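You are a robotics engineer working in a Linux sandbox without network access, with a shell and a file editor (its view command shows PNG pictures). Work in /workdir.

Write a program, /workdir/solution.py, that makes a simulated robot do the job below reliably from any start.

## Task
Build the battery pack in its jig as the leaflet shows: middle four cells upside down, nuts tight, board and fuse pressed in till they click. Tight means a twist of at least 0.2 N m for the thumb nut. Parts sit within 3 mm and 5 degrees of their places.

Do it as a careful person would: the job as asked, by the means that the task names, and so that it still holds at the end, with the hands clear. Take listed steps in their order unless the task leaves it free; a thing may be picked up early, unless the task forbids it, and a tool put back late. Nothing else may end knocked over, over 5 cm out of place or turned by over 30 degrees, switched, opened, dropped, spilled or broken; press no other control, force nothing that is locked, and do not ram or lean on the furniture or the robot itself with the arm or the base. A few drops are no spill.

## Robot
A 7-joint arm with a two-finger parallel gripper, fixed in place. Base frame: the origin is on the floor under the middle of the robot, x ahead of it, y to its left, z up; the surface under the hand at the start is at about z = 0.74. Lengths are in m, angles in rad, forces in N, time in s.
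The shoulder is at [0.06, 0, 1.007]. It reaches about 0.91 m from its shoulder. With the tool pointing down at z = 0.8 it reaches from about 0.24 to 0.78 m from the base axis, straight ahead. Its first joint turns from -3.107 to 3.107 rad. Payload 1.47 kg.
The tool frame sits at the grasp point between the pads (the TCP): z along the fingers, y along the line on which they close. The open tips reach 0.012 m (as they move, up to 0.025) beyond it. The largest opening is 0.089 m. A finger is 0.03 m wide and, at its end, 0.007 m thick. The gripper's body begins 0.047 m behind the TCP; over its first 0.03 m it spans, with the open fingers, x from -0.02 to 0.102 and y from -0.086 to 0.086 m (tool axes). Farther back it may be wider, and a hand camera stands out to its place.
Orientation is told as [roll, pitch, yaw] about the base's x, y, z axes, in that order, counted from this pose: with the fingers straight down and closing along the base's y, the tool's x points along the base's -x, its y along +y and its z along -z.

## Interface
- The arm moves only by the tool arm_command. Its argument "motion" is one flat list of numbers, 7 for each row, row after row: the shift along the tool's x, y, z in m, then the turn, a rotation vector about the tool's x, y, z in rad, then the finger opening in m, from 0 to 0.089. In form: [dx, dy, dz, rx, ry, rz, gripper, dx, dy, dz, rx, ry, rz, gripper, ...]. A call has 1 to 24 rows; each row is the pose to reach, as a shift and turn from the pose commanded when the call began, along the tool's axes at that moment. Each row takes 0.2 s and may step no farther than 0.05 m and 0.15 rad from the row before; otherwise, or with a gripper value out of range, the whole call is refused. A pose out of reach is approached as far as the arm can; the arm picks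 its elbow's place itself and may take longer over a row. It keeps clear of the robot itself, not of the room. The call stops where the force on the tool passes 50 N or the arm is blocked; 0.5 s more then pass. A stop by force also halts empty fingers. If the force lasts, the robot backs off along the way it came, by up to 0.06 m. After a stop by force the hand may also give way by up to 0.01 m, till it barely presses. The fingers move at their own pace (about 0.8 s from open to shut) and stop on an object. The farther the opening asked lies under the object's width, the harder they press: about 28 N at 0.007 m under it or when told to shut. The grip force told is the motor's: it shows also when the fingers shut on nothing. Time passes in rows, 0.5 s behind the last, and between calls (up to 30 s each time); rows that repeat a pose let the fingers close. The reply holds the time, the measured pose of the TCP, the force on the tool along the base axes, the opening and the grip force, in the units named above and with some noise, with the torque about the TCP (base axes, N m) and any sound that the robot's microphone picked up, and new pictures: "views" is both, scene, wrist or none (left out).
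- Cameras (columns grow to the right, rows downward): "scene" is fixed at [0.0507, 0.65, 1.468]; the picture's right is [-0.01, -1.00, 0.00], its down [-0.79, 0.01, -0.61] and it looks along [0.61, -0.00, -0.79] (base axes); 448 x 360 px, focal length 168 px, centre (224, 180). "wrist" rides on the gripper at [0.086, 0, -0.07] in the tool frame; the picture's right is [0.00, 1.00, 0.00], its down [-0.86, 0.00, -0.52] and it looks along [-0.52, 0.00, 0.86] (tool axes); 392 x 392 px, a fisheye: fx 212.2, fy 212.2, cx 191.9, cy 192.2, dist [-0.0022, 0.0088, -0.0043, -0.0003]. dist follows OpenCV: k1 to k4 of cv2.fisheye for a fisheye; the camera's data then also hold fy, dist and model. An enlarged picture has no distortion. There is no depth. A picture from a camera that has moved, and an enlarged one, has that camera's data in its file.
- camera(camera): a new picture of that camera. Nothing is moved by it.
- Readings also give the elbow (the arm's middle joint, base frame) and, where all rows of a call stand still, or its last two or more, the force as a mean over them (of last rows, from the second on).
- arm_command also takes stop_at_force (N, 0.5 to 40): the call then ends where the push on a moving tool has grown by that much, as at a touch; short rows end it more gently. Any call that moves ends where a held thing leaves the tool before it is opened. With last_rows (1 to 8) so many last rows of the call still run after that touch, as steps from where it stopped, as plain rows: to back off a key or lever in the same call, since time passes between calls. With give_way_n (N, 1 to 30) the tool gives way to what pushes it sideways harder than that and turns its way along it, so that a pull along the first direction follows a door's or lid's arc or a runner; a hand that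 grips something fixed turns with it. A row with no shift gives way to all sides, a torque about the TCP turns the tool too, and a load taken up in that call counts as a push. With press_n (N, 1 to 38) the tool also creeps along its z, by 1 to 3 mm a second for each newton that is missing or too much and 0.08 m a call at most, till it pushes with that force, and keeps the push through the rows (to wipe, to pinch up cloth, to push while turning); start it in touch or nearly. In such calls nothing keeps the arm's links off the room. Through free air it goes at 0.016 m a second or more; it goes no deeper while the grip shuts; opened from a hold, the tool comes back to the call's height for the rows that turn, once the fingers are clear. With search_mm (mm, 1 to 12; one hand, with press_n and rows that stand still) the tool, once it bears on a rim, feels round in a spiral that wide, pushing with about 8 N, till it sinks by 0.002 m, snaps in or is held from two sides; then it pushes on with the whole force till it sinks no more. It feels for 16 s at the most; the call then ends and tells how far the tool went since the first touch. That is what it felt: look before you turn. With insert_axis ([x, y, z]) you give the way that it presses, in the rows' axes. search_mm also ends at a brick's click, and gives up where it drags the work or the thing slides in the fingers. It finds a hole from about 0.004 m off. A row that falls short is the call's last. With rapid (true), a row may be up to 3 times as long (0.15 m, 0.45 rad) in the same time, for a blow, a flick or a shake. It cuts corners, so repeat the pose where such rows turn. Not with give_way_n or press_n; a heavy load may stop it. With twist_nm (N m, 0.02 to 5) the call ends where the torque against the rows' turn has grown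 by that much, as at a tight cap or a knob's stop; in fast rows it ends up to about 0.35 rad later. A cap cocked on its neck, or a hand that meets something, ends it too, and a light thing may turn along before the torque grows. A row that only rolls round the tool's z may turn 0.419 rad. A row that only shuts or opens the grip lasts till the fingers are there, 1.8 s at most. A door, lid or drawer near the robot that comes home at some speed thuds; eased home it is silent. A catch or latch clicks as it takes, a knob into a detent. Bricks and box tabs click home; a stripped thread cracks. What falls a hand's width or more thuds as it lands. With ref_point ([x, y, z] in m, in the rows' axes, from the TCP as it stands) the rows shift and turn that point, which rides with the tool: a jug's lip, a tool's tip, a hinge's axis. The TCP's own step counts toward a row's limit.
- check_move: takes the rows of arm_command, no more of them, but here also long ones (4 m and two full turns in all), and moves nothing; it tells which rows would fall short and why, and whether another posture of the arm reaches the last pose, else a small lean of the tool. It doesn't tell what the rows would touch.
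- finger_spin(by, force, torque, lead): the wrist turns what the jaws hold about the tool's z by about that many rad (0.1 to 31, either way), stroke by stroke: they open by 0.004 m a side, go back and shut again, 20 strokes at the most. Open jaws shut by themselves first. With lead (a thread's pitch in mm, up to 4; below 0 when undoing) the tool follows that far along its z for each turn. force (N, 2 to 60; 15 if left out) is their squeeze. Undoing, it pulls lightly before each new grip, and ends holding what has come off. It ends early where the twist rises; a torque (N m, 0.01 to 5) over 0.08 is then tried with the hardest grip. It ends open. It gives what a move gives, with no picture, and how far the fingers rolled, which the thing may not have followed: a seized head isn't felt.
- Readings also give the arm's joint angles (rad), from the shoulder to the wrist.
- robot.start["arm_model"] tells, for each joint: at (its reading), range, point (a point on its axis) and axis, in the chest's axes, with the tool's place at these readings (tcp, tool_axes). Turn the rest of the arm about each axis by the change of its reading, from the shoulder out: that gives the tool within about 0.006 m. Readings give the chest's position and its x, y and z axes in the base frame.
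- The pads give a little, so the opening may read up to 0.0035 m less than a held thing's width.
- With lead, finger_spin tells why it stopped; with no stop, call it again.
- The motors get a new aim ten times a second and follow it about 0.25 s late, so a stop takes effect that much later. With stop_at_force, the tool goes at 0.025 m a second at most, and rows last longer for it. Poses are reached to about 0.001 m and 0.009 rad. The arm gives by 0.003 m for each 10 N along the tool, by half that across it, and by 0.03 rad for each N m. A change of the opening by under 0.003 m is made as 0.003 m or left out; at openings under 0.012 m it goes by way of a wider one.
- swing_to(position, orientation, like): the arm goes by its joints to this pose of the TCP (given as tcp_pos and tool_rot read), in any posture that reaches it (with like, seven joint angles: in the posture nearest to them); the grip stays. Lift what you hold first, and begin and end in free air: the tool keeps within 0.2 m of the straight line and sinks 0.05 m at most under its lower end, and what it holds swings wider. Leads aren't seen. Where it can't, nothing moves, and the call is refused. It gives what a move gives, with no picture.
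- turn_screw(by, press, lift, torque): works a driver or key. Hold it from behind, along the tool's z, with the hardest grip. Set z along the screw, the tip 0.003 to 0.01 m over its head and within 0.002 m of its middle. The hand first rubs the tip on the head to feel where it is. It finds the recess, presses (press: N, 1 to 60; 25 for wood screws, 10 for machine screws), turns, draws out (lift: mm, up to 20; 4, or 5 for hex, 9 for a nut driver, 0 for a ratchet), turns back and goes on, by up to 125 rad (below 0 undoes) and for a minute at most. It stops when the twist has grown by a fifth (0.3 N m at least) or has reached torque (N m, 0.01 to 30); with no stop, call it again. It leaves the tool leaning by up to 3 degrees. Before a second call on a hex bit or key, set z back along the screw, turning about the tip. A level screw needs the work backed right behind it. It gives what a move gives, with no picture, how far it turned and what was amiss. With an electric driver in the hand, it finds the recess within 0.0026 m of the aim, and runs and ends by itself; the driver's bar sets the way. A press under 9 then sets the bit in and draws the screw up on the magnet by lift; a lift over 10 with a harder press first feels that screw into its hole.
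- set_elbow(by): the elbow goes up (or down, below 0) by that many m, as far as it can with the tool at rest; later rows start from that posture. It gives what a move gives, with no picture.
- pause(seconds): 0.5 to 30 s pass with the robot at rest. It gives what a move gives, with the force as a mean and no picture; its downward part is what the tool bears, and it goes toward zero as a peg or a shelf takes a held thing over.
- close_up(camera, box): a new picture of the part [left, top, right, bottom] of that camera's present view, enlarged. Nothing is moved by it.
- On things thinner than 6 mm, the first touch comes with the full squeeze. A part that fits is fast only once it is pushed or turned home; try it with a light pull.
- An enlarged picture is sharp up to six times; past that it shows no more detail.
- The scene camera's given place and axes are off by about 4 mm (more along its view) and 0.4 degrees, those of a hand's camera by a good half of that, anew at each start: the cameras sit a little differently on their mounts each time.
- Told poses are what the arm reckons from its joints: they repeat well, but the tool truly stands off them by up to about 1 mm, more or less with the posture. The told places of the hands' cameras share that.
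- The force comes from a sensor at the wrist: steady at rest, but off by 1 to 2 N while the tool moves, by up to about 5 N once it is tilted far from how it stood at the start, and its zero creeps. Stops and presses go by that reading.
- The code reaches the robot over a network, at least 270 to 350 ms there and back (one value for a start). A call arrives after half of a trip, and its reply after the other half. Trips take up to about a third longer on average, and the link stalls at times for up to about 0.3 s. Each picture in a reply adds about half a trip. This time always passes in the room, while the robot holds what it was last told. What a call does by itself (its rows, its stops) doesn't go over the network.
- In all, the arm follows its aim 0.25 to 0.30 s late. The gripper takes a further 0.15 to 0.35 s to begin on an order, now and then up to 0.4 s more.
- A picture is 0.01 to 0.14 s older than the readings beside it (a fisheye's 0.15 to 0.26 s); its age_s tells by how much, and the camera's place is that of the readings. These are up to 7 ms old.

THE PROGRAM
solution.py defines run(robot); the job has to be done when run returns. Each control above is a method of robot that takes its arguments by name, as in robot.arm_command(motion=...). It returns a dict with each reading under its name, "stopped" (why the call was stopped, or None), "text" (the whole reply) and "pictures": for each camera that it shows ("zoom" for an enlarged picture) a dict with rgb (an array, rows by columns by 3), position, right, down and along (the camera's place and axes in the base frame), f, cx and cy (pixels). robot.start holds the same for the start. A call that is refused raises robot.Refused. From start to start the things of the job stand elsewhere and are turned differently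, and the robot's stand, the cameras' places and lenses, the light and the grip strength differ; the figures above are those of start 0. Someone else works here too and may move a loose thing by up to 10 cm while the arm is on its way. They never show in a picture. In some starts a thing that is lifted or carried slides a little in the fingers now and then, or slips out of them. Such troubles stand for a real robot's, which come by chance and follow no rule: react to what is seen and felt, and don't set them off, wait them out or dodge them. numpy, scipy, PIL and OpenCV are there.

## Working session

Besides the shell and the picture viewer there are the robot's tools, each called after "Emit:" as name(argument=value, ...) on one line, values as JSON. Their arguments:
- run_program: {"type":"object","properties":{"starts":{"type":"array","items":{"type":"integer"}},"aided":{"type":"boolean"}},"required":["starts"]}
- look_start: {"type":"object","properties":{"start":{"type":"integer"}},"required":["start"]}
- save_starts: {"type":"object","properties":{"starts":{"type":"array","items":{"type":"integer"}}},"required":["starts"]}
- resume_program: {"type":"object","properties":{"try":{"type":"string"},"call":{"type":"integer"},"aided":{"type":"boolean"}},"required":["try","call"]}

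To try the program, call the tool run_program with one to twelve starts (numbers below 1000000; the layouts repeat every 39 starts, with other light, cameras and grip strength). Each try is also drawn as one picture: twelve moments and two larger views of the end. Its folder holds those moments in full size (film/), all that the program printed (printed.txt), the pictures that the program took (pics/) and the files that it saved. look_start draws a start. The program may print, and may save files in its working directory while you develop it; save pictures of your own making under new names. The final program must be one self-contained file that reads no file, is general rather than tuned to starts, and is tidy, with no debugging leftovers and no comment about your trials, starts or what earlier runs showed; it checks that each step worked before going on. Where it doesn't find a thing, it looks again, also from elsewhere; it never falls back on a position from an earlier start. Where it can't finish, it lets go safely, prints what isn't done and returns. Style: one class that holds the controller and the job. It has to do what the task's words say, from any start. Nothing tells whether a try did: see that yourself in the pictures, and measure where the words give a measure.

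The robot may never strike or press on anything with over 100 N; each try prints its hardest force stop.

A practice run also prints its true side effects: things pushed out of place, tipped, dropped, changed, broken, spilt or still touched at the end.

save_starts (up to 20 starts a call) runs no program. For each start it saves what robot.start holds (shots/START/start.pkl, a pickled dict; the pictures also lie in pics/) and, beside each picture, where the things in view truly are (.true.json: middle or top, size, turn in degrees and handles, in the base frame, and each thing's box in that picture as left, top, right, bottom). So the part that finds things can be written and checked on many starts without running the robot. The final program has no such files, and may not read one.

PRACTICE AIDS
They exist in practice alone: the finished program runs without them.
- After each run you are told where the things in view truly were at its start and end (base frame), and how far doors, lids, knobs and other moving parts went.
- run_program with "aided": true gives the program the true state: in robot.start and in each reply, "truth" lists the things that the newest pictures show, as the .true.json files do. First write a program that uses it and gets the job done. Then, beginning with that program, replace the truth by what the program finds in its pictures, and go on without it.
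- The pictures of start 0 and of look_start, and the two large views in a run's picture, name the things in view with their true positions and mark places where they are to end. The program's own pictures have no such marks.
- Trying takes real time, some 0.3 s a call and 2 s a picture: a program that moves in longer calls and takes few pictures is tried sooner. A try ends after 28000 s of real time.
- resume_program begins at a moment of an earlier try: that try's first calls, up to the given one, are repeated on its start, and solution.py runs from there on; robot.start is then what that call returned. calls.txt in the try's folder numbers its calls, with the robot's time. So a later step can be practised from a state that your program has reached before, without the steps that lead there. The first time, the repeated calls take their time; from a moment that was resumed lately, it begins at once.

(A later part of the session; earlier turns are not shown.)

```bash
cd /workdir; cat src/4_arm.py
```

```text
# ---------------------------------------------------------------- the job

CRUISE = TABLE + 0.135
HOVER = 0.06
ATTEMPTS = 7
SPARE = 0.013
RAKE = 0.012
MAP_STEP, MAP_REACH = 0.004, 1.1
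FIXED = (LEAFLET, JIG, TRAY, REST)
CARRIERS = (LID, UPPER, BOARD)
SINGLE = (*CARRIERS, LONG_STRIP, SHORT_STRIP)
ON_SURFACE = [0.01, 0.01, 0.0002, 0.002, 0.002, 0.2]
ANYHOW = [0.005, 0.005, 0.005, 0.1, 0.1, 0.2]
LEANING = [0.003, 0.003, 0.0004, 0.04, 0.04, 0.01]
IN_PLACE = [0.001, 0.001, 0.0004, 0.005, 0.005, 0.01]
GIVE = np.array([0.00015, 0.00015, 0.0003])
PROBES = [(0, 0), (1.4, 0), (-1.4, 0), (0, 1.4), (0, -1.4), (2.8, 0), (-2.8, 0), (2, 2), (-2, -2), (2, -2), (-2, 2)]
TIGHT = 0.35
SEEN = 0.25


class PackBuilder:
    """Drives the arm, keeps a map of the things on the table and builds the pack.

    A step that doesn't work out raises RuntimeError and is then tried again.
    """

    def __init__(self, robot):
        self.robot, self.arm = robot, arm_of(robot.start)
        self.things, self.shunned, self.avoided = [], [], []
        self.jig = self.held = self.grasp = self.lost = None
        self.clicked, self.idle, self.bias = False, np.zeros(3), np.zeros(3)
        self.mat = np.zeros((round(2 * MAP_REACH / MAP_STEP),) * 2, bool)
        self.note(robot.start)
        self.aim, self.opening = self.tool, OPEN
        self.lens = robot.start["pictures"]["wrist"]
        self.mount, self.mount_error = inv(self.tool) @ camera_pose(self.lens), np.eye(4)

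    # ------------------------------------------------------------ moving

    def note(self, reply):
        self.tool = pose(*reply["tcp_pos"] + self.bias)
        self.tool[:3, :3] = Rotation.from_euler("xyz", reply["tool_rot"]).as_matrix() @ FINGERS_DOWN
        self.joints, self.gap = np.array(reply["joint angles"]), reply["finger_gap"]
        self.force = np.array(reply["contact_force"])
        self.clicked |= any(sound in str(reply.get("heard")) for sound in ("snap", "click"))
        if self.held:
            self.held.pose = self.tool @ inv(self.grasp.tool)
        return reply

    def rebias(self, bias):
        """Sets by how much the tool stands off its readings. That differs with the arm's posture."""
        shift, self.bias = pose(*bias - self.bias), bias
        self.tool, self.aim = shift @ self.tool, shift @ self.aim
        if self.held:
            self.held.pose = self.tool @ inv(self.grasp.tool)

    def call(self, control, **arguments):
        """Runs one of the robot's controls that move, and notes its readings."""
        try:
            return self.note(getattr(self.robot, control)(**arguments))
        except self.robot.Refused as refusal:
            raise RuntimeError(f"{control} was refused: {refusal}") from None

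    def follow(self, way, **options):
        """Goes through these poses, a row for each. Gives the reply; "stopped" tells of a stop."""
        for first in range(0, len(way), 24):
            rows = [[*untwist(inv(self.aim) @ T), self.opening] for T in way[first:first + 24]]
            reply = self.call("arm_command", motion=np.ravel(rows).tolist(), **options)
            self.aim = way[first + len(rows) - 1]
            if reply["stopped"] or norm(self.aim[:3, 3] - self.tool[:3, 3]) > 0.002:
                self.aim = self.tool
            if reply["stopped"]:
                break
        if self.held and (self.is_empty(self.grasp) or "left the tool" in (reply["stopped"] or "")):
            self.forget(self.held)
            self.lost, self.held = self.held, None
            raise RuntimeError(f"the {self.lost.part.name} slipped out of the fingers")
        return reply

    def is_empty(self, grasp):
        """Whether the fingers have closed farther than they can with this grasp."""
        return self.gap < max(grasp.width - 0.0045, grasp.width / 4)

    def line(self, start, goal, pace):
        step = untwist(inv(start) @ goal)
        count = int(np.ceil(max(norm(step[:3]) / pace, norm(step[3:]) / 0.12, 0.5)))
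        return [start @ twist(step * k / count) for k in range(1, count + 1)]

    def move(self, goal, pace=0.03):
        """Goes straight to a pose through free air."""
        for _ in range(2):
            stopped = self.follow(self.line(self.aim, goal, pace))["stopped"]
            if stopped or norm(goal[:3, 3] - self.tool[:3, 3]) < 0.002:
                break
        if stopped or norm(goal[:3, 3] - self.tool[:3, 3]) > 0.005:
            self.shunned.append(goal)
            raise RuntimeError(f"the arm didn't get where it should: {stopped}")

    def feel(self, goal, force=6, pace=0.003):
        """Goes straight down to a pose, or till it touches something. Gives how far it stayed short."""
        self.idle = self.force
        self.follow(self.line(self.aim, goal, pace), stop_at_force=force)
        return self.tool[2, 3] - goal[2, 3]

    def way_to(self, goal):
        """The level way that the load's origin, or else the tool, has left to go to this pose of the tool."""
        return apply(goal - self.tool, inv(self.grasp.tool)[:3, 3] if self.held else np.zeros(3))[:2]

    def push(self, force, way=0.01, over=None):
        """Presses down with this force, or till the tool has sunk by way.

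        The tool gives way to the sides; only a little, if it is to stay over a pose. A load that is
        far too great is taken off straight back along the arm's strain.
        """
        floor = self.tool[2, 3] - way
        for _ in range(16):
            excess = self.force - self.idle - [0, 0, force]
            if (abs(excess[2]) < 2.5 and (over is not None or norm(excess[:2]) < 4.5)) or self.tool[2, 3] < floor:
                break
            step = self.tool[:3, :3] @ (GIVE * (excess @ self.tool[:3, :3]))
            if over is not None:
                step[:2] = 0.4 * step[:2] + 0.7 * self.way_to(over)
            step[2] = np.clip(step[2], -0.003, 0.008)
            if excess[2] > 8:
                strain = (self.tool - self.aim)[:3, 3]
                step = max(step, strain * excess[2] / (force + excess[2]), key=lambda step: step[2])
            aim = pose(*step) @ self.aim
            if not self.follow(self.line(self.aim, aim, 0.015))["stopped"]:
                self.aim = aim

    def settle(self, goal, within=0.00035):
        """Comes down to a pose anew till it is met closely, as the arm leaves out very small steps."""
        aim, self.idle = goal, self.force
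        for attempt in range(8):
            error = self.way_to(goal)
            there = abs(goal[2, 3] - self.tool[2, 3]) < MM and angle_between(goal, self.tool) < 0.007
            if there and norm(error) < within * (1 + attempt / 8):
                return
            aim = pose(*error * (0, 0.8, 0.4)[min(attempt, 2)]) @ aim
            aside = pose(0.002, -0.002, 0.006) @ aim @ pose(yaw=0.02 * (-1) ** attempt)
            self.follow([aside, aside, raised(aim, 0.005), raised(aim, 0.003), raised(aim, 0.0015), aim])
            if self.force[2] > self.idle[2] + 5:
                self.aim = aim
                self.move(raised(aim, 0.01))
                raise RuntimeError("the hand met something where there should be room")

    def grip(self, opening):
        self.opening = float(np.clip(opening, 0, OPEN))
        self.follow([self.aim])

    def aloft(self, tool):
        """A pose over this one at which the hand and its load clear all but the leaflet, as far as it is in reach."""
        lift = max(0.0, CRUISE - self.body(tool)[:, 2].min())
        inward = self.arm.points[0, :2] - tool[:2, 3]
        for share, way in product((1, 0.6, 0.3), (0, 0.01, -0.01, 0.02, -0.02, 0.04, -0.04, 0.07, -0.07)):
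            over = pose(*inward / norm(inward) * way * share, lift * share) @ tool
            if posture(self.arm, over) is not None:
                return over
        return tool

    def swing(self, goal, splits=3):
        """Goes to a pose by the joints, by way of further poses if need be. Tells whether it found a way."""
        joints = posture(self.arm, goal)
        if joints is None:
            return False
        way = [forward(self.arm, angles)[0] for angles in np.linspace(self.joints, joints, 17)]
        if self.is_clear(way[1:-1], 0.015):
            angles = Rotation.from_matrix(goal[:3, :3] @ FINGERS_DOWN).as_euler("xyz")
            try:
                reply = self.call("swing_to", position=goal[:3, 3].tolist(), orientation=angles.tolist(),
                                  like=joints.tolist())
            except RuntimeError:
                pass
            else:
                self.rebias(np.zeros(3))
                self.aim = self.tool if reply["stopped"] else goal
                if reply["stopped"]:
                    self.follow([self.aim])
                    raise RuntimeError(f"a swing was stopped: {reply['stopped']}")
                return True
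        middle, shoulder = way[8].copy(), self.arm.points[0, :2]
        out = (way[0][:2, 3] + goal[:2, 3]) / 2 - shoulder
        middle[:2, 3] = shoulder + out * np.clip(norm(out), 0.42, 0.52) / norm(out)
        middle[2, 3] = max(way[0][2, 3], goal[2, 3]) + 0.02
        return splits > 0 and self.swing(self.aloft(middle), splits - 1) and self.swing(goal, splits - 1)

    def travel(self, goal):
        """Goes to a pose: straight where it is near and the way is clear, else up, across and down."""
        near = apart(self.aim, goal) < 0.12 and angle_between(self.aim, goal) < 0.3
        if not (near and self.is_clear(self.line(self.aim, goal, 0.01), 0.006)):
            self.rise()
            if not self.swing(self.aloft(goal)):
                self.shunned.append(goal)
                raise RuntimeError("there is no clear way to a pose")
        if norm(untwist(inv(self.aim) @ goal)) > 1e-4:
            self.move(goal)

    def rise(self):
        over = self.aloft(self.aim)
        if over[2, 3] > self.aim[2, 3] + 0.005:
            self.move(over)

    # ------------------------------------------------------------ room for the hand

    def body(self, tool):
        """Points on the hand and on what it holds, with the tool at this pose."""
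        points = list(hand_skin(round(self.gap, 3)))
        if self.held:
            points.append(apply(inv(self.grasp.tool), self.held.part.skin))
        return apply(tool, np.vstack(points))

    def room(self, points, own=None):
        """The least distance, up to 3 cm, of these points from the table and the things on the map."""
        least = min(0.03, points[:, 2].min() - TABLE)
        for thing in self.things:
            if thing is not own and thing is not self.held and thing.part is not TUMBLED:
                ends = apply(thing.pose, thing.part.corners)
                near = points[((points > ends.min(0) - least) & (points < ends.max(0) + least)).all(1)]
                if len(near):
                    near = apply(inv(thing.pose), near)
                    least = min(least, *[distance_to(solid, near).min() for solid in thing.part.solids])
        return least

    def is_clear(self, way, margin):
        return all(self.room(self.body(tool)) > margin for tool in way)

    def has_room(self, tool, width, spare, own=None):
        """Whether the hand, gripping this width and opened by spare, keeps clear of everything."""
        for gap in (width + spare, width):
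            fingers, rest = (apply(tool, points) for points in hand_skin(round(gap, 3)))
            if self.room(fingers + [0, 0, 0.0015], own) < 0.002 or self.room(rest, own) < 0.007:
                return False
        return True

    def reaches(self, tool):
        """Whether the arm gets to this pose and to the one from which it comes down to it."""
        if any(apart(tool, bad) < 0.02 and angle_between(tool, bad) < 0.1 for bad in self.shunned):
            return False
        low = posture(self.arm, tool)
        high = None if low is None else posture(self.arm, raised(tool, HOVER))
        return high is not None and np.abs(high - low).max() < 0.8

    def equals(self, part, T):
        """The poses that a part's symmetry makes the same as T."""
        return [T @ pose(yaw=yaw) for yaw in turns((part.symmetry or 24) if upright(T) else 1)]

    def ways_to_take(self, thing, grasps, shift=np.eye(4)):
        """The poses of a (shifted) thing, grasps and openings with which the hand can take it, best first."""
        for grasp in grasps:
            poses = [T for T in self.equals(thing.part, shift @ thing.pose) if self.reaches(T @ grasp.tool)]
            poses.sort(key=lambda T: angle_between(T @ grasp.tool, self.aim))
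            for spare, T in product((SPARE + 0.005, SPARE, SPARE - 0.006), poses):
                if self.has_room(T @ grasp.tool, grasp.width, spare, thing):
                    yield T, grasp, min(spare, SPARE)

    def free_spots(self, size):
        """Places on the mat, in easy reach, with this much room around them; the roomiest first."""
        free = self.mat.astype(np.uint8)
        for thing in self.things:
            if thing is not self.held:
                corners = (apply(thing.pose, thing.part.corners)[:, 1::-1] + MAP_REACH) / MAP_STEP
                cv2.fillConvexPoly(free, cv2.convexHull(corners.astype(np.int32)), 0)
        for spot in self.avoided:
            cv2.circle(free, [int(v) for v in (spot[::-1] + MAP_REACH) / MAP_STEP], 3, 0, -1)
        room = cv2.distanceTransform(free, cv2.DIST_L2, 5)[::5, ::5] * MAP_STEP
        spots, room = np.argwhere(room > size) * 5 * MAP_STEP - MAP_REACH, room[room > size]
        radius = norm(spots - self.arm.points[0, :2], axis=1)
        cost = 0.05 * norm(spots - self.jig.pose[:2, 3], axis=1) - np.minimum(room, 0.08)
        easy = (radius > 0.33) & (radius < 0.62)
        return spots[easy][cost[easy].argsort()][:60]
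```

```bash
cd /workdir; cat src/5_see.py
```

```text
    # ------------------------------------------------------------ looking

    def view_of(self, picture):
        """A view of a new picture. From here on the tool's place is reckoned from the camera's."""
        self.rebias(self.bias + (camera_pose(picture) @ inv(self.mount) - self.tool)[:3, 3])
        view = make_view(picture, camera_pose(picture) @ self.mount_error)
        view.blockers = [(None, self.tool, hand_solids(self.gap))]
        view.blockers += [(thing, thing.pose, thing.part.solids) for thing in self.things]
        return view

    def close_up(self, points):
        """An enlarged view of the place of these points, taken once the arm has come to rest."""
        self.call("pause", seconds=0.5)
        pixels = project(make_view(self.lens, self.tool @ self.mount @ self.mount_error), points)
        size = len(self.lens["rgb"])
        half = np.clip(np.ptp(pixels, axis=0).max() / 2 + 10, size / 12, size / 2 - 30)
        middle = np.clip((pixels.min(0) + pixels.max(0)) / 2, half, size - half)
        reply = self.robot.close_up(camera="wrist", box=[int(v) for v in (*middle - half, *middle + half)])
        return self.view_of(reply["pictures"]["zoom"])

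    def viewpoint(self, target, heading, tilt, distance):
        """The tool's pose at which the camera looks at a point from this far."""
        tool = tool_pose(0, 0, 0, heading, tilt)
        return pose(*(target - apply(tool @ self.mount, [0, 0, distance]))) @ tool

    def viewpoints(self, target, distance):
        """The free poses from which the camera looks down at a point, the handiest first."""
        tools = [self.viewpoint(target, heading_of(self.aim) + turn, tilt, distance)
                 for tilt in (15, 0, 30, 45, 60) for turn in sorted(wrap(turns(12)), key=abs)]
        tools = [tool for tool in tools if self.reaches(tool) and self.is_clear([tool], 0.015)]
        if not tools:
            raise RuntimeError("a thing lies where it can't be looked at")
        return tools

    def covered(self, view):
        """The pixels that show the hand, its load or the fisheye's rim."""
        size = len(view.image)
        steps = np.arange(1.5, size, 4)
        pixels, eye = np.stack(np.meshgrid(steps, steps), -1), view.camera[:3, 3]
        far = apply(view.camera, 0.5 * rays(view, pixels))
        mask = norm(pixels - view.centre, axis=-1) > view.f[0]
        for thing, T, solids in view.blockers:
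            if thing is None or thing is self.held:
                for solid in solids:
                    mask |= hides(solid, apply(inv(T), eye), apply(inv(T), far))
        mask = cv2.resize(mask.astype(np.uint8), (size, size), interpolation=cv2.INTER_NEAREST)
        return cv2.dilate(mask, np.ones((7, 7), np.uint8)) > 0

    def look(self):
        """Takes a picture and brings the map up to date with it."""
        view = self.view_of(self.robot.camera(camera="wrist")["pictures"]["wrist"])
        view.plan = plan_of(view, self.covered(view))
        seen = np.argwhere(view.plan[::2, ::2] == MAT) * 2 * MM - PLAN_REACH + view.camera[:2, 3]
        self.mat[self.on_map(seen)] = True
        view.blockers = [entry for entry in view.blockers if not entry[0] or not self.is_loose(entry[0])]
        for part in SOUGHT:
            if part is not JIG or not self.jig:
                self.update(view, part)
                view.blockers += [(thing, thing.pose, part.solids) for thing in self.loose(part)]
        return view

    def on_map(self, places):
        return tuple(np.clip((places + MAP_REACH) / MAP_STEP, 0, len(self.mat) - 1).astype(int).T)

    def is_loose(self, thing):
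        return not thing.in_pack and thing is not self.held

    def loose(self, part):
        return [thing for thing in self.things if thing.part.name == part.name and self.is_loose(thing)]

    def add(self, part, T, score=1.0):
        self.things.append(SimpleNamespace(part=part, pose=T, score=score, doubts=0, in_pack=False))
        return self.things[-1]

    def forget(self, thing):
        self.things = [other for other in self.things if other is not thing]

    def update(self, view, part):
        """Moves, adds and drops the map's things of one kind by what a view shows."""
        found = []
        for score, T in candidates(view, part, TABLE + 0.018 * (part is LID), 0.45):
            T = self.grounded(view, part, T)
            anchors = apply(T, part.marks[0][0]) + [0, 0, 0.002]
            if (in_sight(view, anchors) & steep(view, anchors, 1.4)).mean() > 0.6 and not self.clashes(part, T):
                found.append((score, T))
        middle, size = part.corners.mean(0), np.ptp(part.corners, axis=0)[:2].max()
        for thing in self.loose(part):
            away = [norm(apply(T, middle) - apply(thing.pose, middle)) for _, T in found]
            if away and min(away) < max(0.012, 0.15 * size):
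                score, T = found.pop(int(np.argmin(away)))
                if score > part.sure and (score > thing.score or min(away) > 0.0035):
                    thing.part, thing.score = part, score
                    thing.pose = self.refined(view, thing, T)
            elif part not in FIXED and (self.in_plain_sight(view, thing) or self.clashes(part, thing.pose)):
                self.forget(thing)
                self.trace_('gone', thing)  #DBG
        for score, T in found:
            if score > part.sure:
                thing = self.add(part, T, score)
                thing.pose = self.refined(view, thing, T)
                self.trace_('new', thing)  #DBG
        for thing in sorted(self.loose(part), key=lambda thing: (thing.doubts, -thing.score))[1:]:
            if part in FIXED or (part in SINGLE and thing.score < 0.9):
                self.forget(thing)
        for lid in self.loose(LID) if part is LID else ():
            rest = (self.loose(REST) or [self.add(REST, lid.pose)])[0]
            rest.pose = lid.pose if apart(rest.pose, lid.pose) < 0.015 else rest.pose

    def clashes(self, part, T):
        """Whether a part at this pose would stand inside a big thing that stays put, or is a piece of another.

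        A leaflet that turns its back on the robot is the table's edge.
        """
        if part is LEAFLET:
            return apply(inv(T), self.arm.points[0])[1] > 0
        if part in FIXED or part is LID:
            return False
        if part is TUMBLED and any(norm(apply(thing.pose, points)[:, :2] - T[:2, 3], axis=1).min() < 0.023
                                   for thing in self.things for points, colours in thing.part.marks[:1]
                                   if colours & (RED | ORANGE) and thing.part is not TUMBLED):
            return True
        points = apply(T, part.skin)
        inside = [distance_to(solid, apply(inv(thing.pose), points)) < 0 for thing in self.things
                  if thing.part in FIXED and (thing.part, part) != (TRAY, CELL) for solid in thing.part.solids]
        return np.any(inside, 0).mean() > 0.15

    def refined(self, view, thing, T):
        return fit([view], thing, T, ON_SURFACE, 0.005)[0] if len(thing.part.skin) > 100 else T

    def in_plain_sight(self, view, thing):
        points = apply(thing.pose, np.vstack([points for points, _ in thing.part.marks]))
        shown = on_plan(view, points[:, 0] + 1j * points[:, 1], points[:, 2]) > 0
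        return (in_sight(view, points + [0, 0, 0.002], thing) & steep(view, points, 1.0) & shown).mean() > 0.95

    def grounded(self, view, part, T):
        """A pose at a thing's usual height, moved along the line of sight onto what it lies on."""
        eye, seen = view.camera[:3, 3], apply(T, part.marks[0][0]).mean(0)
        if part is LID and any(distance_to(REST.solids[0], apply(inv(rest.pose), [T[:3, 3]])) > 0.015
                               for rest in self.loose(REST)):
            return pose(*(eye - seen) / (eye - seen)[2] * (TABLE - T[2, 3])) @ T
        if part in FIXED or part is LID:
            return T
        for carrier in [thing for kind in CARRIERS + (TRAY, REST) if kind is not part for thing in self.loose(kind)]:
            middle, half, _ = carrier.part.solids[0]
            height = carrier.pose[2, 3] + middle[2] + half[2] - TABLE
            shift = (eye - seen) / (eye - seen)[2] * (0.004 if carrier.part is TRAY and part is CELL else height)
            if (np.abs(apply(inv(carrier.pose), seen + shift) - middle)[:2] < half[:2]).all():
                return pose(*shift) @ T
        return T

    def measure(self, thing):
        """Measures a loose thing in a close-up. Tells whether it is what the map takes it for."""
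        part, T = thing.part, thing.pose
        view, guesses = self.close_up(apply(T, part.corners)), [T]
        if part is SHORT_STRIP:
            guesses.append(T @ CROSSWISE)
        if part is LYING_CELL:
            guesses = [max((T, T @ UPSIDE_DOWN), key=lambda T: shows(view, apply(T, BAND), DARK))]
        if part is LID:
            ways = view.camera[:3, 3] - apply(T, grid((0, -112, 112), [0], [0]))
            guesses = [pose(*way / way[2] * (TABLE + height - T[2, 3])) @ T for way in ways for height in (0.018, 0)]
        if part.name == NUT.name:
            guesses = nut_guesses(view, T)
        T, share = max((best_fit(view, thing, guesses, ON_SURFACE, reach) for reach in (0.003, 0.007)),
                       key=lambda result: result[1])
        if share < 0.7:
            tilted, more = fit([view], thing, T, ANYHOW)
            T, share = (tilted, more) if more > share + 0.15 else (T, share)
        self.debug('measure', view, thing, T, share)  #DBG
        if share > 0.5:
            thing.pose, thing.score = T, 2.0
            if part.name == NUT.name:
                thing.part = min((NUT, NUT_ON_EDGE, NUT_ON_HEAD), key=lambda way: abs(way.rest[2, 2] - T[2, 2]))
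        return share > 0.5

    def views_round(self, point, distance, take_view):
        """Takes views of a point from three sides, as far apart as they can be."""
        tools, views = self.viewpoints(point, distance), []
        self.opening = OPEN
        for _ in range(3):
            away = [min((apart(tool @ self.mount, view.camera) for view in views), default=0) for tool in tools]
            self.travel(tools[np.argmax(away)])
            views.append(take_view())
        return views

    def find_perched(self, part, near):
        """Looks round a pose for a part that has come to lie on something, and gives it if there is one."""
        views, middle = self.views_round(np.r_[near[:2, 3], TABLE + 0.04], 0.26, self.look), part.corners.mean(0)
        fits = [fit(views, SimpleNamespace(part=part), T, PERCHED, 0.005) for T in perches(views, part, near)]
        for T, share in sorted(fits, key=lambda result: -result[1]):
            high = apply(T - part.rest, middle)[2] > TABLE + 0.006
            print('   perched', self.robot.n, part.name, round(share, 2), apply(T, middle).round(3), np.degrees(np.arccos((T @ inv(part.rest))[2, 2])).round(), high, self.clashes(part, T))  #DBG
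            if share > 0.65 and high and not self.clashes(part, T):
                for thing in self.loose(part):
                    if norm(apply(T - thing.pose, middle)) < 0.02:
                        self.forget(thing)
                return self.add(part, T)
        return None

    def measure_tumbled(self, fuse):
        """Looks at a fuse from three sides and notes it as tumbled. Gives its body's axes; None if it is none."""
        middle = apply(fuse.pose, fuse.part.corners.mean(0))
        views = self.views_round(middle, 0.19, lambda: self.close_up(middle + grid((-25, 25), (-25, 25), [0])))
        T, miss = min((fit_block(views, FUSE_BODY, colours, middle) for colours in (ORANGE, ORANGE | YELLOW)),
                      key=lambda result: result[1])
        print('   tumbled', self.robot.n, T[:3].round(3).tolist(), miss)  #DBG
        if miss > MM:
            fuse.doubts += 1
            return None
        self.things = [thing for thing in self.things if thing.part not in (FUSE, TUMBLED)] + [fuse]
        fuse.part, fuse.pose = TUMBLED, pose(*T[:3, 3])
        return T[:3, :3].T

    def check_hold(self, view=None):
        """Looks at the held thing and corrects where it is taken to sit in the fingers."""
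        view = view or self.close_up(apply(self.held.pose, self.held.part.corners))
        pinch = self.tool @ pose(z=tip_of(self.gap) - 0.006)
        slacks = ([0.0005, 0.0003, 0.0005, 0.003, 0.006, 0.004], [0.003, 0.0005, 0.004, 0.03, 0.1, 0.01])
        T, share = fit([view], self.held, self.held.pose, slacks[0], 0.002, pinch)
        best = share + 0.15
        for slide, turn in product((0, 0.005), (0, 8, -8)) if share < 0.65 else ():
            guess = raised(pinch @ pitch(turn) @ inv(pinch) @ self.held.pose, -slide)
            slipped, more = fit([view], self.held, guess, slacks[1], 0.004, pinch)
            if more > best:
                T, share, best = slipped, more, more
        self.debug('hold', view, self.held, T, share, pinch)  #DBG
        self.held.pose, self.grasp = T, SimpleNamespace(tool=inv(T) @ self.tool, width=self.grasp.width)
        return share > 0.35

    def find_socket(self, seat):
        """Measures the held fuse and its socket in one close-up. Gives the fuse's seat as it shows there."""
        view = self.close_up(np.vstack([apply(self.held.pose, FUSE.corners), apply(seat, SOCKET.corners)]))
        if not self.check_hold(view):
            raise RuntimeError("the fuse doesn't sit in the fingers as it should")
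        view.blockers = [entry for entry in view.blockers if not entry[0] or entry[0] is self.held]
        socket, guesses = SimpleNamespace(part=SOCKET, pose=seat), [raised(seat, way * MM) for way in (0, 0.8, -0.8)]
        T, share = best_fit(view, socket, guesses, [0.0008] * 3 + [0.001, 0.001, 0.003], 0.0012)
        self.debug('socket', view, socket, T, share, seat)  #DBG
        return T if share > 0.6 else seat

    def sits(self, thing, target):
        """Measures a thing in the pack in a close-up. Tells whether it is at its place."""
        view = self.close_up(apply(target, thing.part.corners))
        T, share = fit([view], thing, target, IN_PLACE, 0.002)
        best = max(share + 0.2, 0.6)
        for slack, reach in ((LEANING, 0.004), (ANYHOW, 0.006)):
            if share < 0.55:
                askew, more = fit([view], thing, target, slack, reach)
                T, share = (askew, more) if more > best else (T, share)
        T = T if share >= 0.55 else target
        self.debug('sits', view, thing, T, share)  #DBG
        thing.pose, thing.score, way, turn = T, share, 0.0027, 4.5
        if thing.part in (CELL, LYING_CELL):
            top, way, turn = T if T[2, 2] > 0 else T @ UPSIDE_DOWN, 0.004, 6
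            if (shows(view, apply(top, circle(6.8, 70, 16)), RED) > 0.25) != (T[2, 2] > 0):
                return False
        return (share > SEEN and norm(apply(T - target, thing.part.corners.mean(0))) < way
                and angle_between(T, target) < np.radians(turn))

    def sits_as_seen_from_above(self, thing, target):
        self.travel(self.viewpoints(apply(target, thing.part.corners.mean(0)), 0.22)[0])
        return self.sits(thing, target)

    def is_seated(self, thing, target):
        return self.sits(thing, target) or self.sits_as_seen_from_above(thing, target)

    def survey(self, wide=False):
        """Looks over the table from a fan of places; wide, also from others, near and far."""
        out = self.jig.pose[:2, 3] - self.arm.points[0, :2]
        fan = [(turn, 0.52, 1.02, 20) for turn in (40, 20, 0, -20, -40)]
        if wide:
            fan = [(turn, radius, 0.98, tilt) for radius, tilt, turns_ in (
                (0.56, 20, range(-60, 61, 20)), (0.34, 0, range(70, -71, -28))) for turn in turns_]
        if wrap(self.joints[0] - np.arctan2(out[1], out[0])) < 0:
            fan.reverse()
        for turn, radius, height, tilt in fan:
            self.look_from(np.arctan2(out[1], out[0]) + np.radians(turn), radius, height, tilt)

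    def look_from(self, azimuth, radius, height, tilt):
        """Looks outwards and down from a place that is told from the shoulder, if the hand gets there."""
        place = self.arm.points[0, :2] + radius * np.array([np.cos(azimuth), np.sin(azimuth)])
        tool = tool_pose(*place, height, azimuth, tilt)
        if self.reaches(tool) and self.is_clear([tool], 0.025):
            with suppress(RuntimeError):
                self.travel(tool)
            self.look()

    def find_jig(self):
        """Looks for the jig, first where the mat shows, then farther and farther round."""
        self.look()
        shoulder, searched = self.arm.points[0, :2], False
        for turn, radius in zip((0, -20, 20, 0, -15, 15, -45, 45, -80, 80), [0.44] * 3 + [0.55] * 3 + [0.44] * 4):
            known = [thing.pose[:2, 3] for thing in self.loose(JIG)] or np.argwhere(self.mat) * MAP_STEP - MAP_REACH
            out = (np.mean(known, 0) if len(known) else self.tool[:2, 3]) - shoulder
            azimuth = np.arctan2(out[1], out[0]) + np.radians(turn if searched or not self.loose(JIG) else 0)
            searched = bool(self.loose(JIG))
            self.look_from(azimuth, radius, 1.05, 26)
            if self.loose(JIG) and self.loose(LEAFLET):
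                return
        if not self.loose(JIG):
            raise RuntimeError("the jig isn't to be seen")

    def calibrate(self):
        """Measures the jig from several sides, and with it how the camera sits on its mount."""
        jig = self.loose(JIG)[0]
        middle, views, mounts = apply(jig.pose, [0, 0, 0.03]), [], []
        out = middle[:2] - self.arm.points[0, :2]
        self.mount_error = np.eye(4)
        for turn, tilt in ((-2.7, 0), (-1.6, 0), (0, 30), (0, -12), (1.6, 0), (2.7, 0)):
            tool = self.viewpoint(middle, np.arctan2(out[1], out[0]) + turn, tilt, 0.25)
            if self.reaches(tool) and self.is_clear([tool], 0.02):
                self.travel(tool)
                views.append(self.close_up(apply(jig.pose, grid((-112, 112), (-28, 28), [26]))))
                mounts.append(untwist(inv(pose(*-self.bias) @ self.tool @ self.mount) @ views[-1].camera))
        T, error, share = fit_mount(views, jig)
        for view in views[2:3]: self.debug('jig', view, jig, T, share)  #DBG
        if len(views) < 3 or share < 0.6:
            raise RuntimeError("the jig couldn't be measured")
        self.things = [thing for thing in self.things if thing.part in FIXED and thing.part is not REST]
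        self.mount = self.mount @ twist(np.mean(mounts, 0))
        self.jig, self.mount_error, jig.pose, jig.in_pack = jig, error, T, True
```

```bash
cd /workdir; sed -n 1,330p src/6_job.py
```

```text
    # ------------------------------------------------------------ handling

    def find(self, *parts):
        """The loose things of these kinds, the surest first; looks round if none is beyond doubt."""
        for search in range(3):
            known = [thing for part in parts for thing in sorted(self.loose(part), key=lambda thing: -thing.score)]
            known.sort(key=lambda thing: thing.doubts)
            if known and known[0].doubts <= search + 1:
                return [thing for thing in known if thing.doubts == known[0].doubts]
            if search < 2:
                self.grip(OPEN)
                self.survey(wide=search > 0)
        raise RuntimeError(f"no {parts[0].name} is to be seen")

    def confirm(self, thing):
        """Makes sure from where the hand is that a thing lies where the map has it, and measures it."""
        self.look()
        if not any(other is thing for other in self.things):
            raise RuntimeError(f"the {thing.part.name} isn't where it was")
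        if not self.measure(thing):
            thing.doubts += 1
            self.lost = thing
            raise RuntimeError(f"the {thing.part.name} doesn't look like one from near by")

    def inspect(self, thing):
        """Goes to look at a thing from above."""
        self.opening = max(self.opening, 0.05)
        self.travel(self.viewpoints(apply(thing.pose, thing.part.corners.mean(0)), 0.22)[0])
        self.confirm(thing)

    def take(self, thing, grasps):
        """Picks a thing up. Tells whether there was room for one of these grasps."""
        for looks in range(5):
            way = next(self.ways_to_take(thing, grasps), None)
            if way is None:
                return False
            tool = way[0] @ way[1].tool
            if looks and apart(self.aim, tool) < 0.015 and angle_between(self.aim, tool) < 0.3:
                self.seize(thing, *way)
                self.rise()
                return True
            self.opening = max(self.opening, 0.05)
            self.travel(raised(tool, HOVER))
            self.confirm(thing)
        raise RuntimeError(f"the {thing.part.name} doesn't stay put")

    def seize(self, thing, T, grasp, spare):
        """Comes down on a thing at the pose T from just over it, grips it and lifts it a little."""
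        tool, self.opening = T @ grasp.tool, grasp.width + spare
        over = raised(tool, HOVER)
        self.follow(self.line(self.aim, over, 0.03) + self.line(over, raised(tool, 0.03), 0.008))
        if self.feel(tool) > 0.002 and self.feel(tool, 3) > 0.002:
            self.shunned.append(tool)
            self.move(raised(self.aim, HOVER))
            raise RuntimeError(f"the fingers met something on their way down to the {thing.part.name}")
        self.grip(grasp.width - 0.012)
        if self.is_empty(grasp) or self.gap > grasp.width + 0.003:
            self.grip(grasp.width + spare)
            self.move(raised(self.aim, HOVER))
            raise RuntimeError(f"the fingers didn't close on the {thing.part.name}")
        centred = grasp.tool @ twist(-untwist(inv(self.tool) @ tool) * [1, 0, 1, 0, 1, 0])
        self.held, self.grasp = thing, SimpleNamespace(tool=centred, width=grasp.width)
        thing.in_pack = False
        self.move(raised(self.aim, 0.025), 0.008)

    def retake(self, thing, way):
        """Picks up a thing that has just been measured."""
        self.travel(raised(way[0] @ way[1].tool, HOVER))
        self.seize(thing, *way)
        self.rise()

    def let_go(self, spare=0.01):
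        """Opens the fingers a little and draws them up off the thing."""
        thing, self.held = self.held, None
        self.grip(self.grasp.width + spare)
        across = self.aim[:3, 1]
        self.move(pose(*0.02 * ([0, 0, 1] - across * across[2])) @ self.aim, 0.01)
        return thing

    def set_down(self, part, then=()):
        """Sets the held thing on a free spot of the mat as this part.

        There a grasp of then is to fit it, or else a rough one, with which it can be moved on.
        """
        for _ in range(4):
            T = next(chain(self.places_for(part, then), self.places_for(part, part.rough)), None)
            if T is None:
                break
            self.travel(raised(T @ self.grasp.tool, HOVER))
            self.look()
            self.check_hold()
            tool = self.just_over(T)
            if self.has_room(tool, self.grasp.width, 0.01) and self.has_berth(self.held, T, 0.009):
                self.move(raised(tool, 0.028))
                if self.feel(raised(tool, -0.005), 3, 0.002) < 0.01:
                    thing = self.let_go()
                    thing.part, thing.pose, thing.doubts = part, T, 0
                    return thing
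                self.move(raised(tool, HOVER))
            self.avoided.append(T[:2, 3])
        raise RuntimeError(f"there is no free spot for the {part.name}")

    def just_over(self, T):
        """The tool's pose that holds its load just over a pose on the mat, with the fingers clear of the mat."""
        tool = T @ self.grasp.tool
        return raised(tool, 0.002 + max(0, TABLE - apply(tool, hand_skin(self.grasp.width)[0])[:, 2].min()))

    def has_berth(self, thing, T, margin):
        """Whether a thing at this pose on the mat keeps this far from the others."""
        return self.room(apply(raised(T, margin + MM), thing.part.skin), thing) > margin

    def places_for(self, part, then):
        corners = apply(part.rest, part.corners)
        for margin in (0.012, 0.002):
            for spot in self.free_spots(np.abs(corners[:, :2]).max(0).min() + 2 * margin):
                poses = [pose(*spot, TABLE, yaw) @ part.rest for yaw in turns(12)]
                for T in sorted(poses, key=lambda T: angle_between(T @ self.grasp.tool, self.aim)):
                    tools = [self.just_over(T)] + [T @ grasp.tool for grasp in then[:1]]
                    if self.is_mat(apply(T, part.skin)) and self.has_berth(self.held, T, 0.01 + margin) and all(
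                            self.has_room(tool, grasp.width, SPARE + margin) and self.reaches(tool)
                            for tool, grasp in zip(tools, [self.grasp, *then])):
                        yield T

    def is_mat(self, points):
        return self.mat[self.on_map(points[:, :2])].mean() > 0.9

    def ways_to_shove(self, thing):
        """Poses of the fingertips behind a thing, and shifts after which the hand can take it."""
        points = apply(thing.pose, thing.part.skin)
        foot = np.r_[points[:, :2].mean(0), max(points[:, 2].min(), TABLE)]
        out = foot[:2] - self.arm.points[0, :2]
        walls = [wall for wall in self.things
                 if wall is not thing and distance_to(wall.part.solids[0], apply(inv(wall.pose), points)).min() < 0.03]
        headings = [yaw_of(wall.pose) + turn for wall in walls for turn in turns(4)]
        headings += [np.arctan2(out[1], out[0]) + turn for turn in sorted(wrap(turns(24)), key=abs)]
        for length, heading in product((0.03, 0.07, 0.13, 0.2), headings):
            back, side = pose(yaw=heading)[:3, :2].T
            shifts = [pose(*-back * way) for way in np.linspace(0, length, 7)]
            if not (all(self.has_berth(thing, shift @ thing.pose, 0.0001) for shift in shifts[2:])
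                    and self.is_mat(apply(shifts[-1], points))):
                continue
            behind = foot + back * (((points - foot) @ back).max() + 0.005)
            tools = (fingertips_at(behind + side * aside * MM + back * 0.004 * np.tan(np.radians(tilt)), heading, tilt)
                     for aside in (0, 4, -4, 8, -8, 12, -12) for tilt in (10, 30, 45, 55))
            tool = next((tool for tool in tools if all(self.has_room(raised(shift @ tool, 0.002), RAKE, 0, thing)
                                                       for shift in shifts) and self.reaches(tool)), None)
            if tool is not None and any(self.ways_to_take(thing, thing.part.grasps + thing.part.rough, shifts[-1])):
                yield tool, shifts[-1]

    def shove(self, thing):
        """Pushes a thing over the mat with the fingertips, to where the hand can take it."""
        way = None if thing.part is CELL else next(self.ways_to_shove(thing), None)
        if way is None:
            thing.doubts = max(thing.doubts, 1)
            raise RuntimeError(f"there is no room to take the {thing.part.name}")
        tool, shift = way
        self.grip(RAKE)
        self.travel(raised(tool, 0.025))
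        if self.feel(raised(tool, -0.003), 3, 0.002) < 0.005:
            start = raised(self.aim, 0.002)
            self.follow([start, start])
            self.follow(self.line(start, shift @ start, 0.004), stop_at_force=8)
            thing.pose = pose(*(self.tool - start)[:2, 3] * 0.85) @ thing.pose
        else:
            self.shunned.append(tool)
        self.move(self.aim @ pose(z=-0.03), 0.01)
        self.inspect(thing)

    def topple(self, fuse, face):
        """Tips a fuse that stands on the mat over its face. Tells whether the fingertips had room for that."""
        for side, turn in product((1, -1), turns(4)):
            way = side * face[:2] / norm(face[:2])
            tool = fingertips_at(np.r_[fuse.pose[:2, 3], TABLE + 0.009], np.arctan2(way[1], way[0]) + turn)
            start, end, beyond = (pose(*way * length) @ tool for length in (-0.026, 0.002, 0.025))
            if self.reaches(start) and all(self.has_room(raised(T, -0.006), 0, 0) for T in (start, tool, beyond)):
                self.grip(0)
                self.travel(raised(start, 0.03))
                self.feel(start, 3)
                self.follow(self.line(self.aim, end, 0.004), stop_at_force=4)
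                return True
        return False

    def lay_flat(self, fuse):
        """Sees to a fuse that doesn't lie flat on the mat: topples it, or else carries it to a free spot."""
        axes = self.measure_tumbled(fuse)
        if axes is None:
            return
        if not (abs(axes[0, 2]) < 0.2 and fuse.pose[2, 3] < TABLE + 0.012 and self.topple(fuse, axes[0])):
            heights = np.arange(-4, np.abs(axes[:, 2]) @ FUSE_BODY / MM - 1)
            grasps = (grasp for height, aside in product(heights, (0, 0.002, -0.002))
                      for axis, width in zip(axes, (5, 19)) if abs(axis[2]) < 0.65
                      for grasp in top_grasps(width, height, (0, 4, -4), leans=TILTS + FAR[:1], deep=4,
                                              frame=pose(yaw=np.arctan2(-axis[0], axis[1])) @ pose(y=aside)))
            way = next(self.ways_to_take(fuse, grasps), None)
            if way is None:
                raise RuntimeError("there is no room to take the fuse")
            self.retake(fuse, way)
            self.set_down(TUMBLED)
        self.forget(fuse)
        self.opening = 0.05
        self.move(raised(self.aim, HOVER))
        self.look()

    def put_aside(self, thing, then=()):
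        """Moves a thing, with any grasp, to a free spot where a grasp of then fits it."""
        for tries in range(4):
            if self.take(thing, thing.part.rough + thing.part.grasps):
                return self.set_down(thing.part, then)
            (self.shove if tries else self.inspect)(thing)
        raise RuntimeError(f"there is no room to take the {thing.part.name}")

    def retrieve(self):
        """Looks for the thing that has slipped or looks odd. Where it has fallen onto others, it is set on the mat."""
        part = {CELL.name: LYING_CELL, NUT.name: NUT}.get(self.lost.part.name, self.lost.part)
        thing = self.find_perched(part, self.lost.pose)
        way = thing and next(self.ways_to_take(thing, part.rough + part.grasps), None)
        if way:
            self.retake(thing, way)
            self.set_down(part)
        self.lost = None

    def rider_on(self, carrier):
        """A loose thing that lies on this one, if there is any."""
        middle, half, _ = carrier.part.solids[0]
        for thing in sorted(self.things, key=lambda thing: thing.doubts):
            aside = np.abs(apply(inv(carrier.pose), thing.pose[:3, 3]) - middle) - half
            if (self.is_loose(thing) and thing.part not in (*FIXED, carrier.part) and thing.doubts < 2
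                    and thing.pose[2, 3] > carrier.pose[2, 3] + 0.003 and aside[:2].max() < 0.005):
                return thing
        return None

    def fetch(self, thing, grasps):
        """Takes a thing with one of these grasps; where none fits, it first moves it to a free spot."""
        for _ in range(5 if thing.part in CARRIERS else 0):
            self.inspect(thing)
            rider = self.rider_on(thing)
            if rider is None:
                break
            (self.lay_flat if rider.part in (FUSE, TUMBLED) else self.put_aside)(rider)
        if not self.take(thing, grasps):
            self.put_aside(thing, grasps)
            if not self.take(thing, grasps):
                raise RuntimeError(f"there is no room to take the {thing.part.name}")

    # ------------------------------------------------------------ putting parts into the pack

    def placed(self, part, near=None):
        """The thing of this kind that is in the pack (near a pose), if there is one."""
        return next((thing for thing in self.things if thing.part is part and thing.in_pack
                     and (near is None or apart(thing.pose, near) < 0.01)), None)

    def seat(self, x, y, z, base=None):
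        """A pose over the jig (mm), in line with a part that is in the pack, if one is given."""
        T = self.placed(base).pose if base else self.jig.pose
        return pose(*T[:2, 3], self.jig.pose[2, 3], yaw_of(T)) @ pose(x * MM, y * MM, z * MM)

    def way_in(self, target, most=0.02):
        """The pose of the held part in the pack, and how far over it, under most, the fingers have to let go."""
        ways = []
        for T in self.equals(self.held.part, target):
            tool = T @ self.grasp.tool
            if self.reaches(tool):
                drop = next((drop for drop in np.arange(0, most, MM)
                             if self.has_room(raised(tool, drop), self.grasp.width, 0.006)), None)
                if drop is not None:
                    ways.append((drop + 0.001 * abs(posture(self.arm, tool)[6]), len(ways), T, drop))
        if not ways:
            raise RuntimeError(f"there is no way to put the {self.held.part.name} in")
        return min(ways)[2:]

    def bears(self, way, force):
        """Presses with this force at most, and takes the load off. Tells whether the tool sank by less than way."""
        level = self.tool[2, 3] - way
        self.push(force, way + MM)
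        borne = self.tool[2, 3] > level
        self.push(0)
        return borne

    def hold_over(self, target, height):
        """Brings the held part to this height over a pose, as it is seen to sit in the fingers."""
        for looks in range(3):
            hover = raised(target @ self.grasp.tool, height)
            if looks and norm(hover[:3, 3] - self.aim[:3, 3]) < 0.003 and angle_between(hover, self.aim) < 0.03:
                break
            self.travel(hover)
            if not self.check_hold():
                raise RuntimeError(f"the {self.held.part.name} doesn't sit in the fingers as it should")

    def insert(self, target, depth, within=0.00035):
        """Lowers the held part to a pose, where it could be stopped at depth over it by a rim.

        Where it is stopped, it is tried a little to each side. Gives the pose that the part is to have.
        """
        name, (target, drop) = self.held.part.name, self.way_in(target)
        self.hold_over(target, depth + 0.008)
        goal, slack = raised(target @ self.grasp.tool, drop), min(0.003, max(depth / 2, 0.002))
        self.settle(raised(goal, depth + 0.006 - drop), within)
        goal = raised(self.aim, goal[2, 3] - self.aim[2, 3])
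        for x, y in PROBES:
            tried = pose(*self.jig.pose[:3, :3] @ [x * MM, y * MM, 0]) @ goal
            if x or y:
                over = raised(tried, self.tool[2, 3] - goal[2, 3] + 0.005)
                self.follow([raised(self.aim, 0.005), over])
            short = self.feel(tried, 5, 0.003 if depth > 0.01 else 0.0015)
            print('   insert', name, 'drop', drop, 'probe', x, y, 'short', round(short, 4))  #DBG
            if short < slack or not self.bears(short - slack, 8):
                return target
        self.move(raised(goal, depth + 0.01), 0.008)
        raise RuntimeError(f"the {name} doesn't go in")

    def plug(self, seat):
        """Pushes the held fuse into its socket, lined up with it by sight. Gives its pose there.

        As the small grip may slip before the fuse clicks, it is pushed only till the springs hold it.
        """
        seat = self.way_in(seat, 0.004)[0]
        self.hold_over(seat, 0.0145)
        for aside in (0, 0.8, -0.8):
            seen = self.find_socket(seat) @ pose(aside * MM)
            goal = seen @ self.grasp.tool
            self.settle(raised(goal, 0.0095), 0.0003)
            print('   plug', aside, 'settled', (apply(inv(seen), self.held.pose[:3, 3]) / MM).round(2))  #DBG
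            height = 0.003 + self.feel(raised(self.aim, -0.0065), 3, 0.0015)
            for force in range(12, 31, 3):
                self.push(force, height - 0.002, goal)
                height = self.tool[2, 3] - goal[2, 3]
                print('   plug', force, (apply(inv(seen), self.held.pose[:3, 3]) / MM).round(2), ((self.force - self.idle) @ seen[:3, :3]).round(1), self.clicked)  #DBG
                if self.clicked or not 0.002 < height < 0.006:
                    break
```

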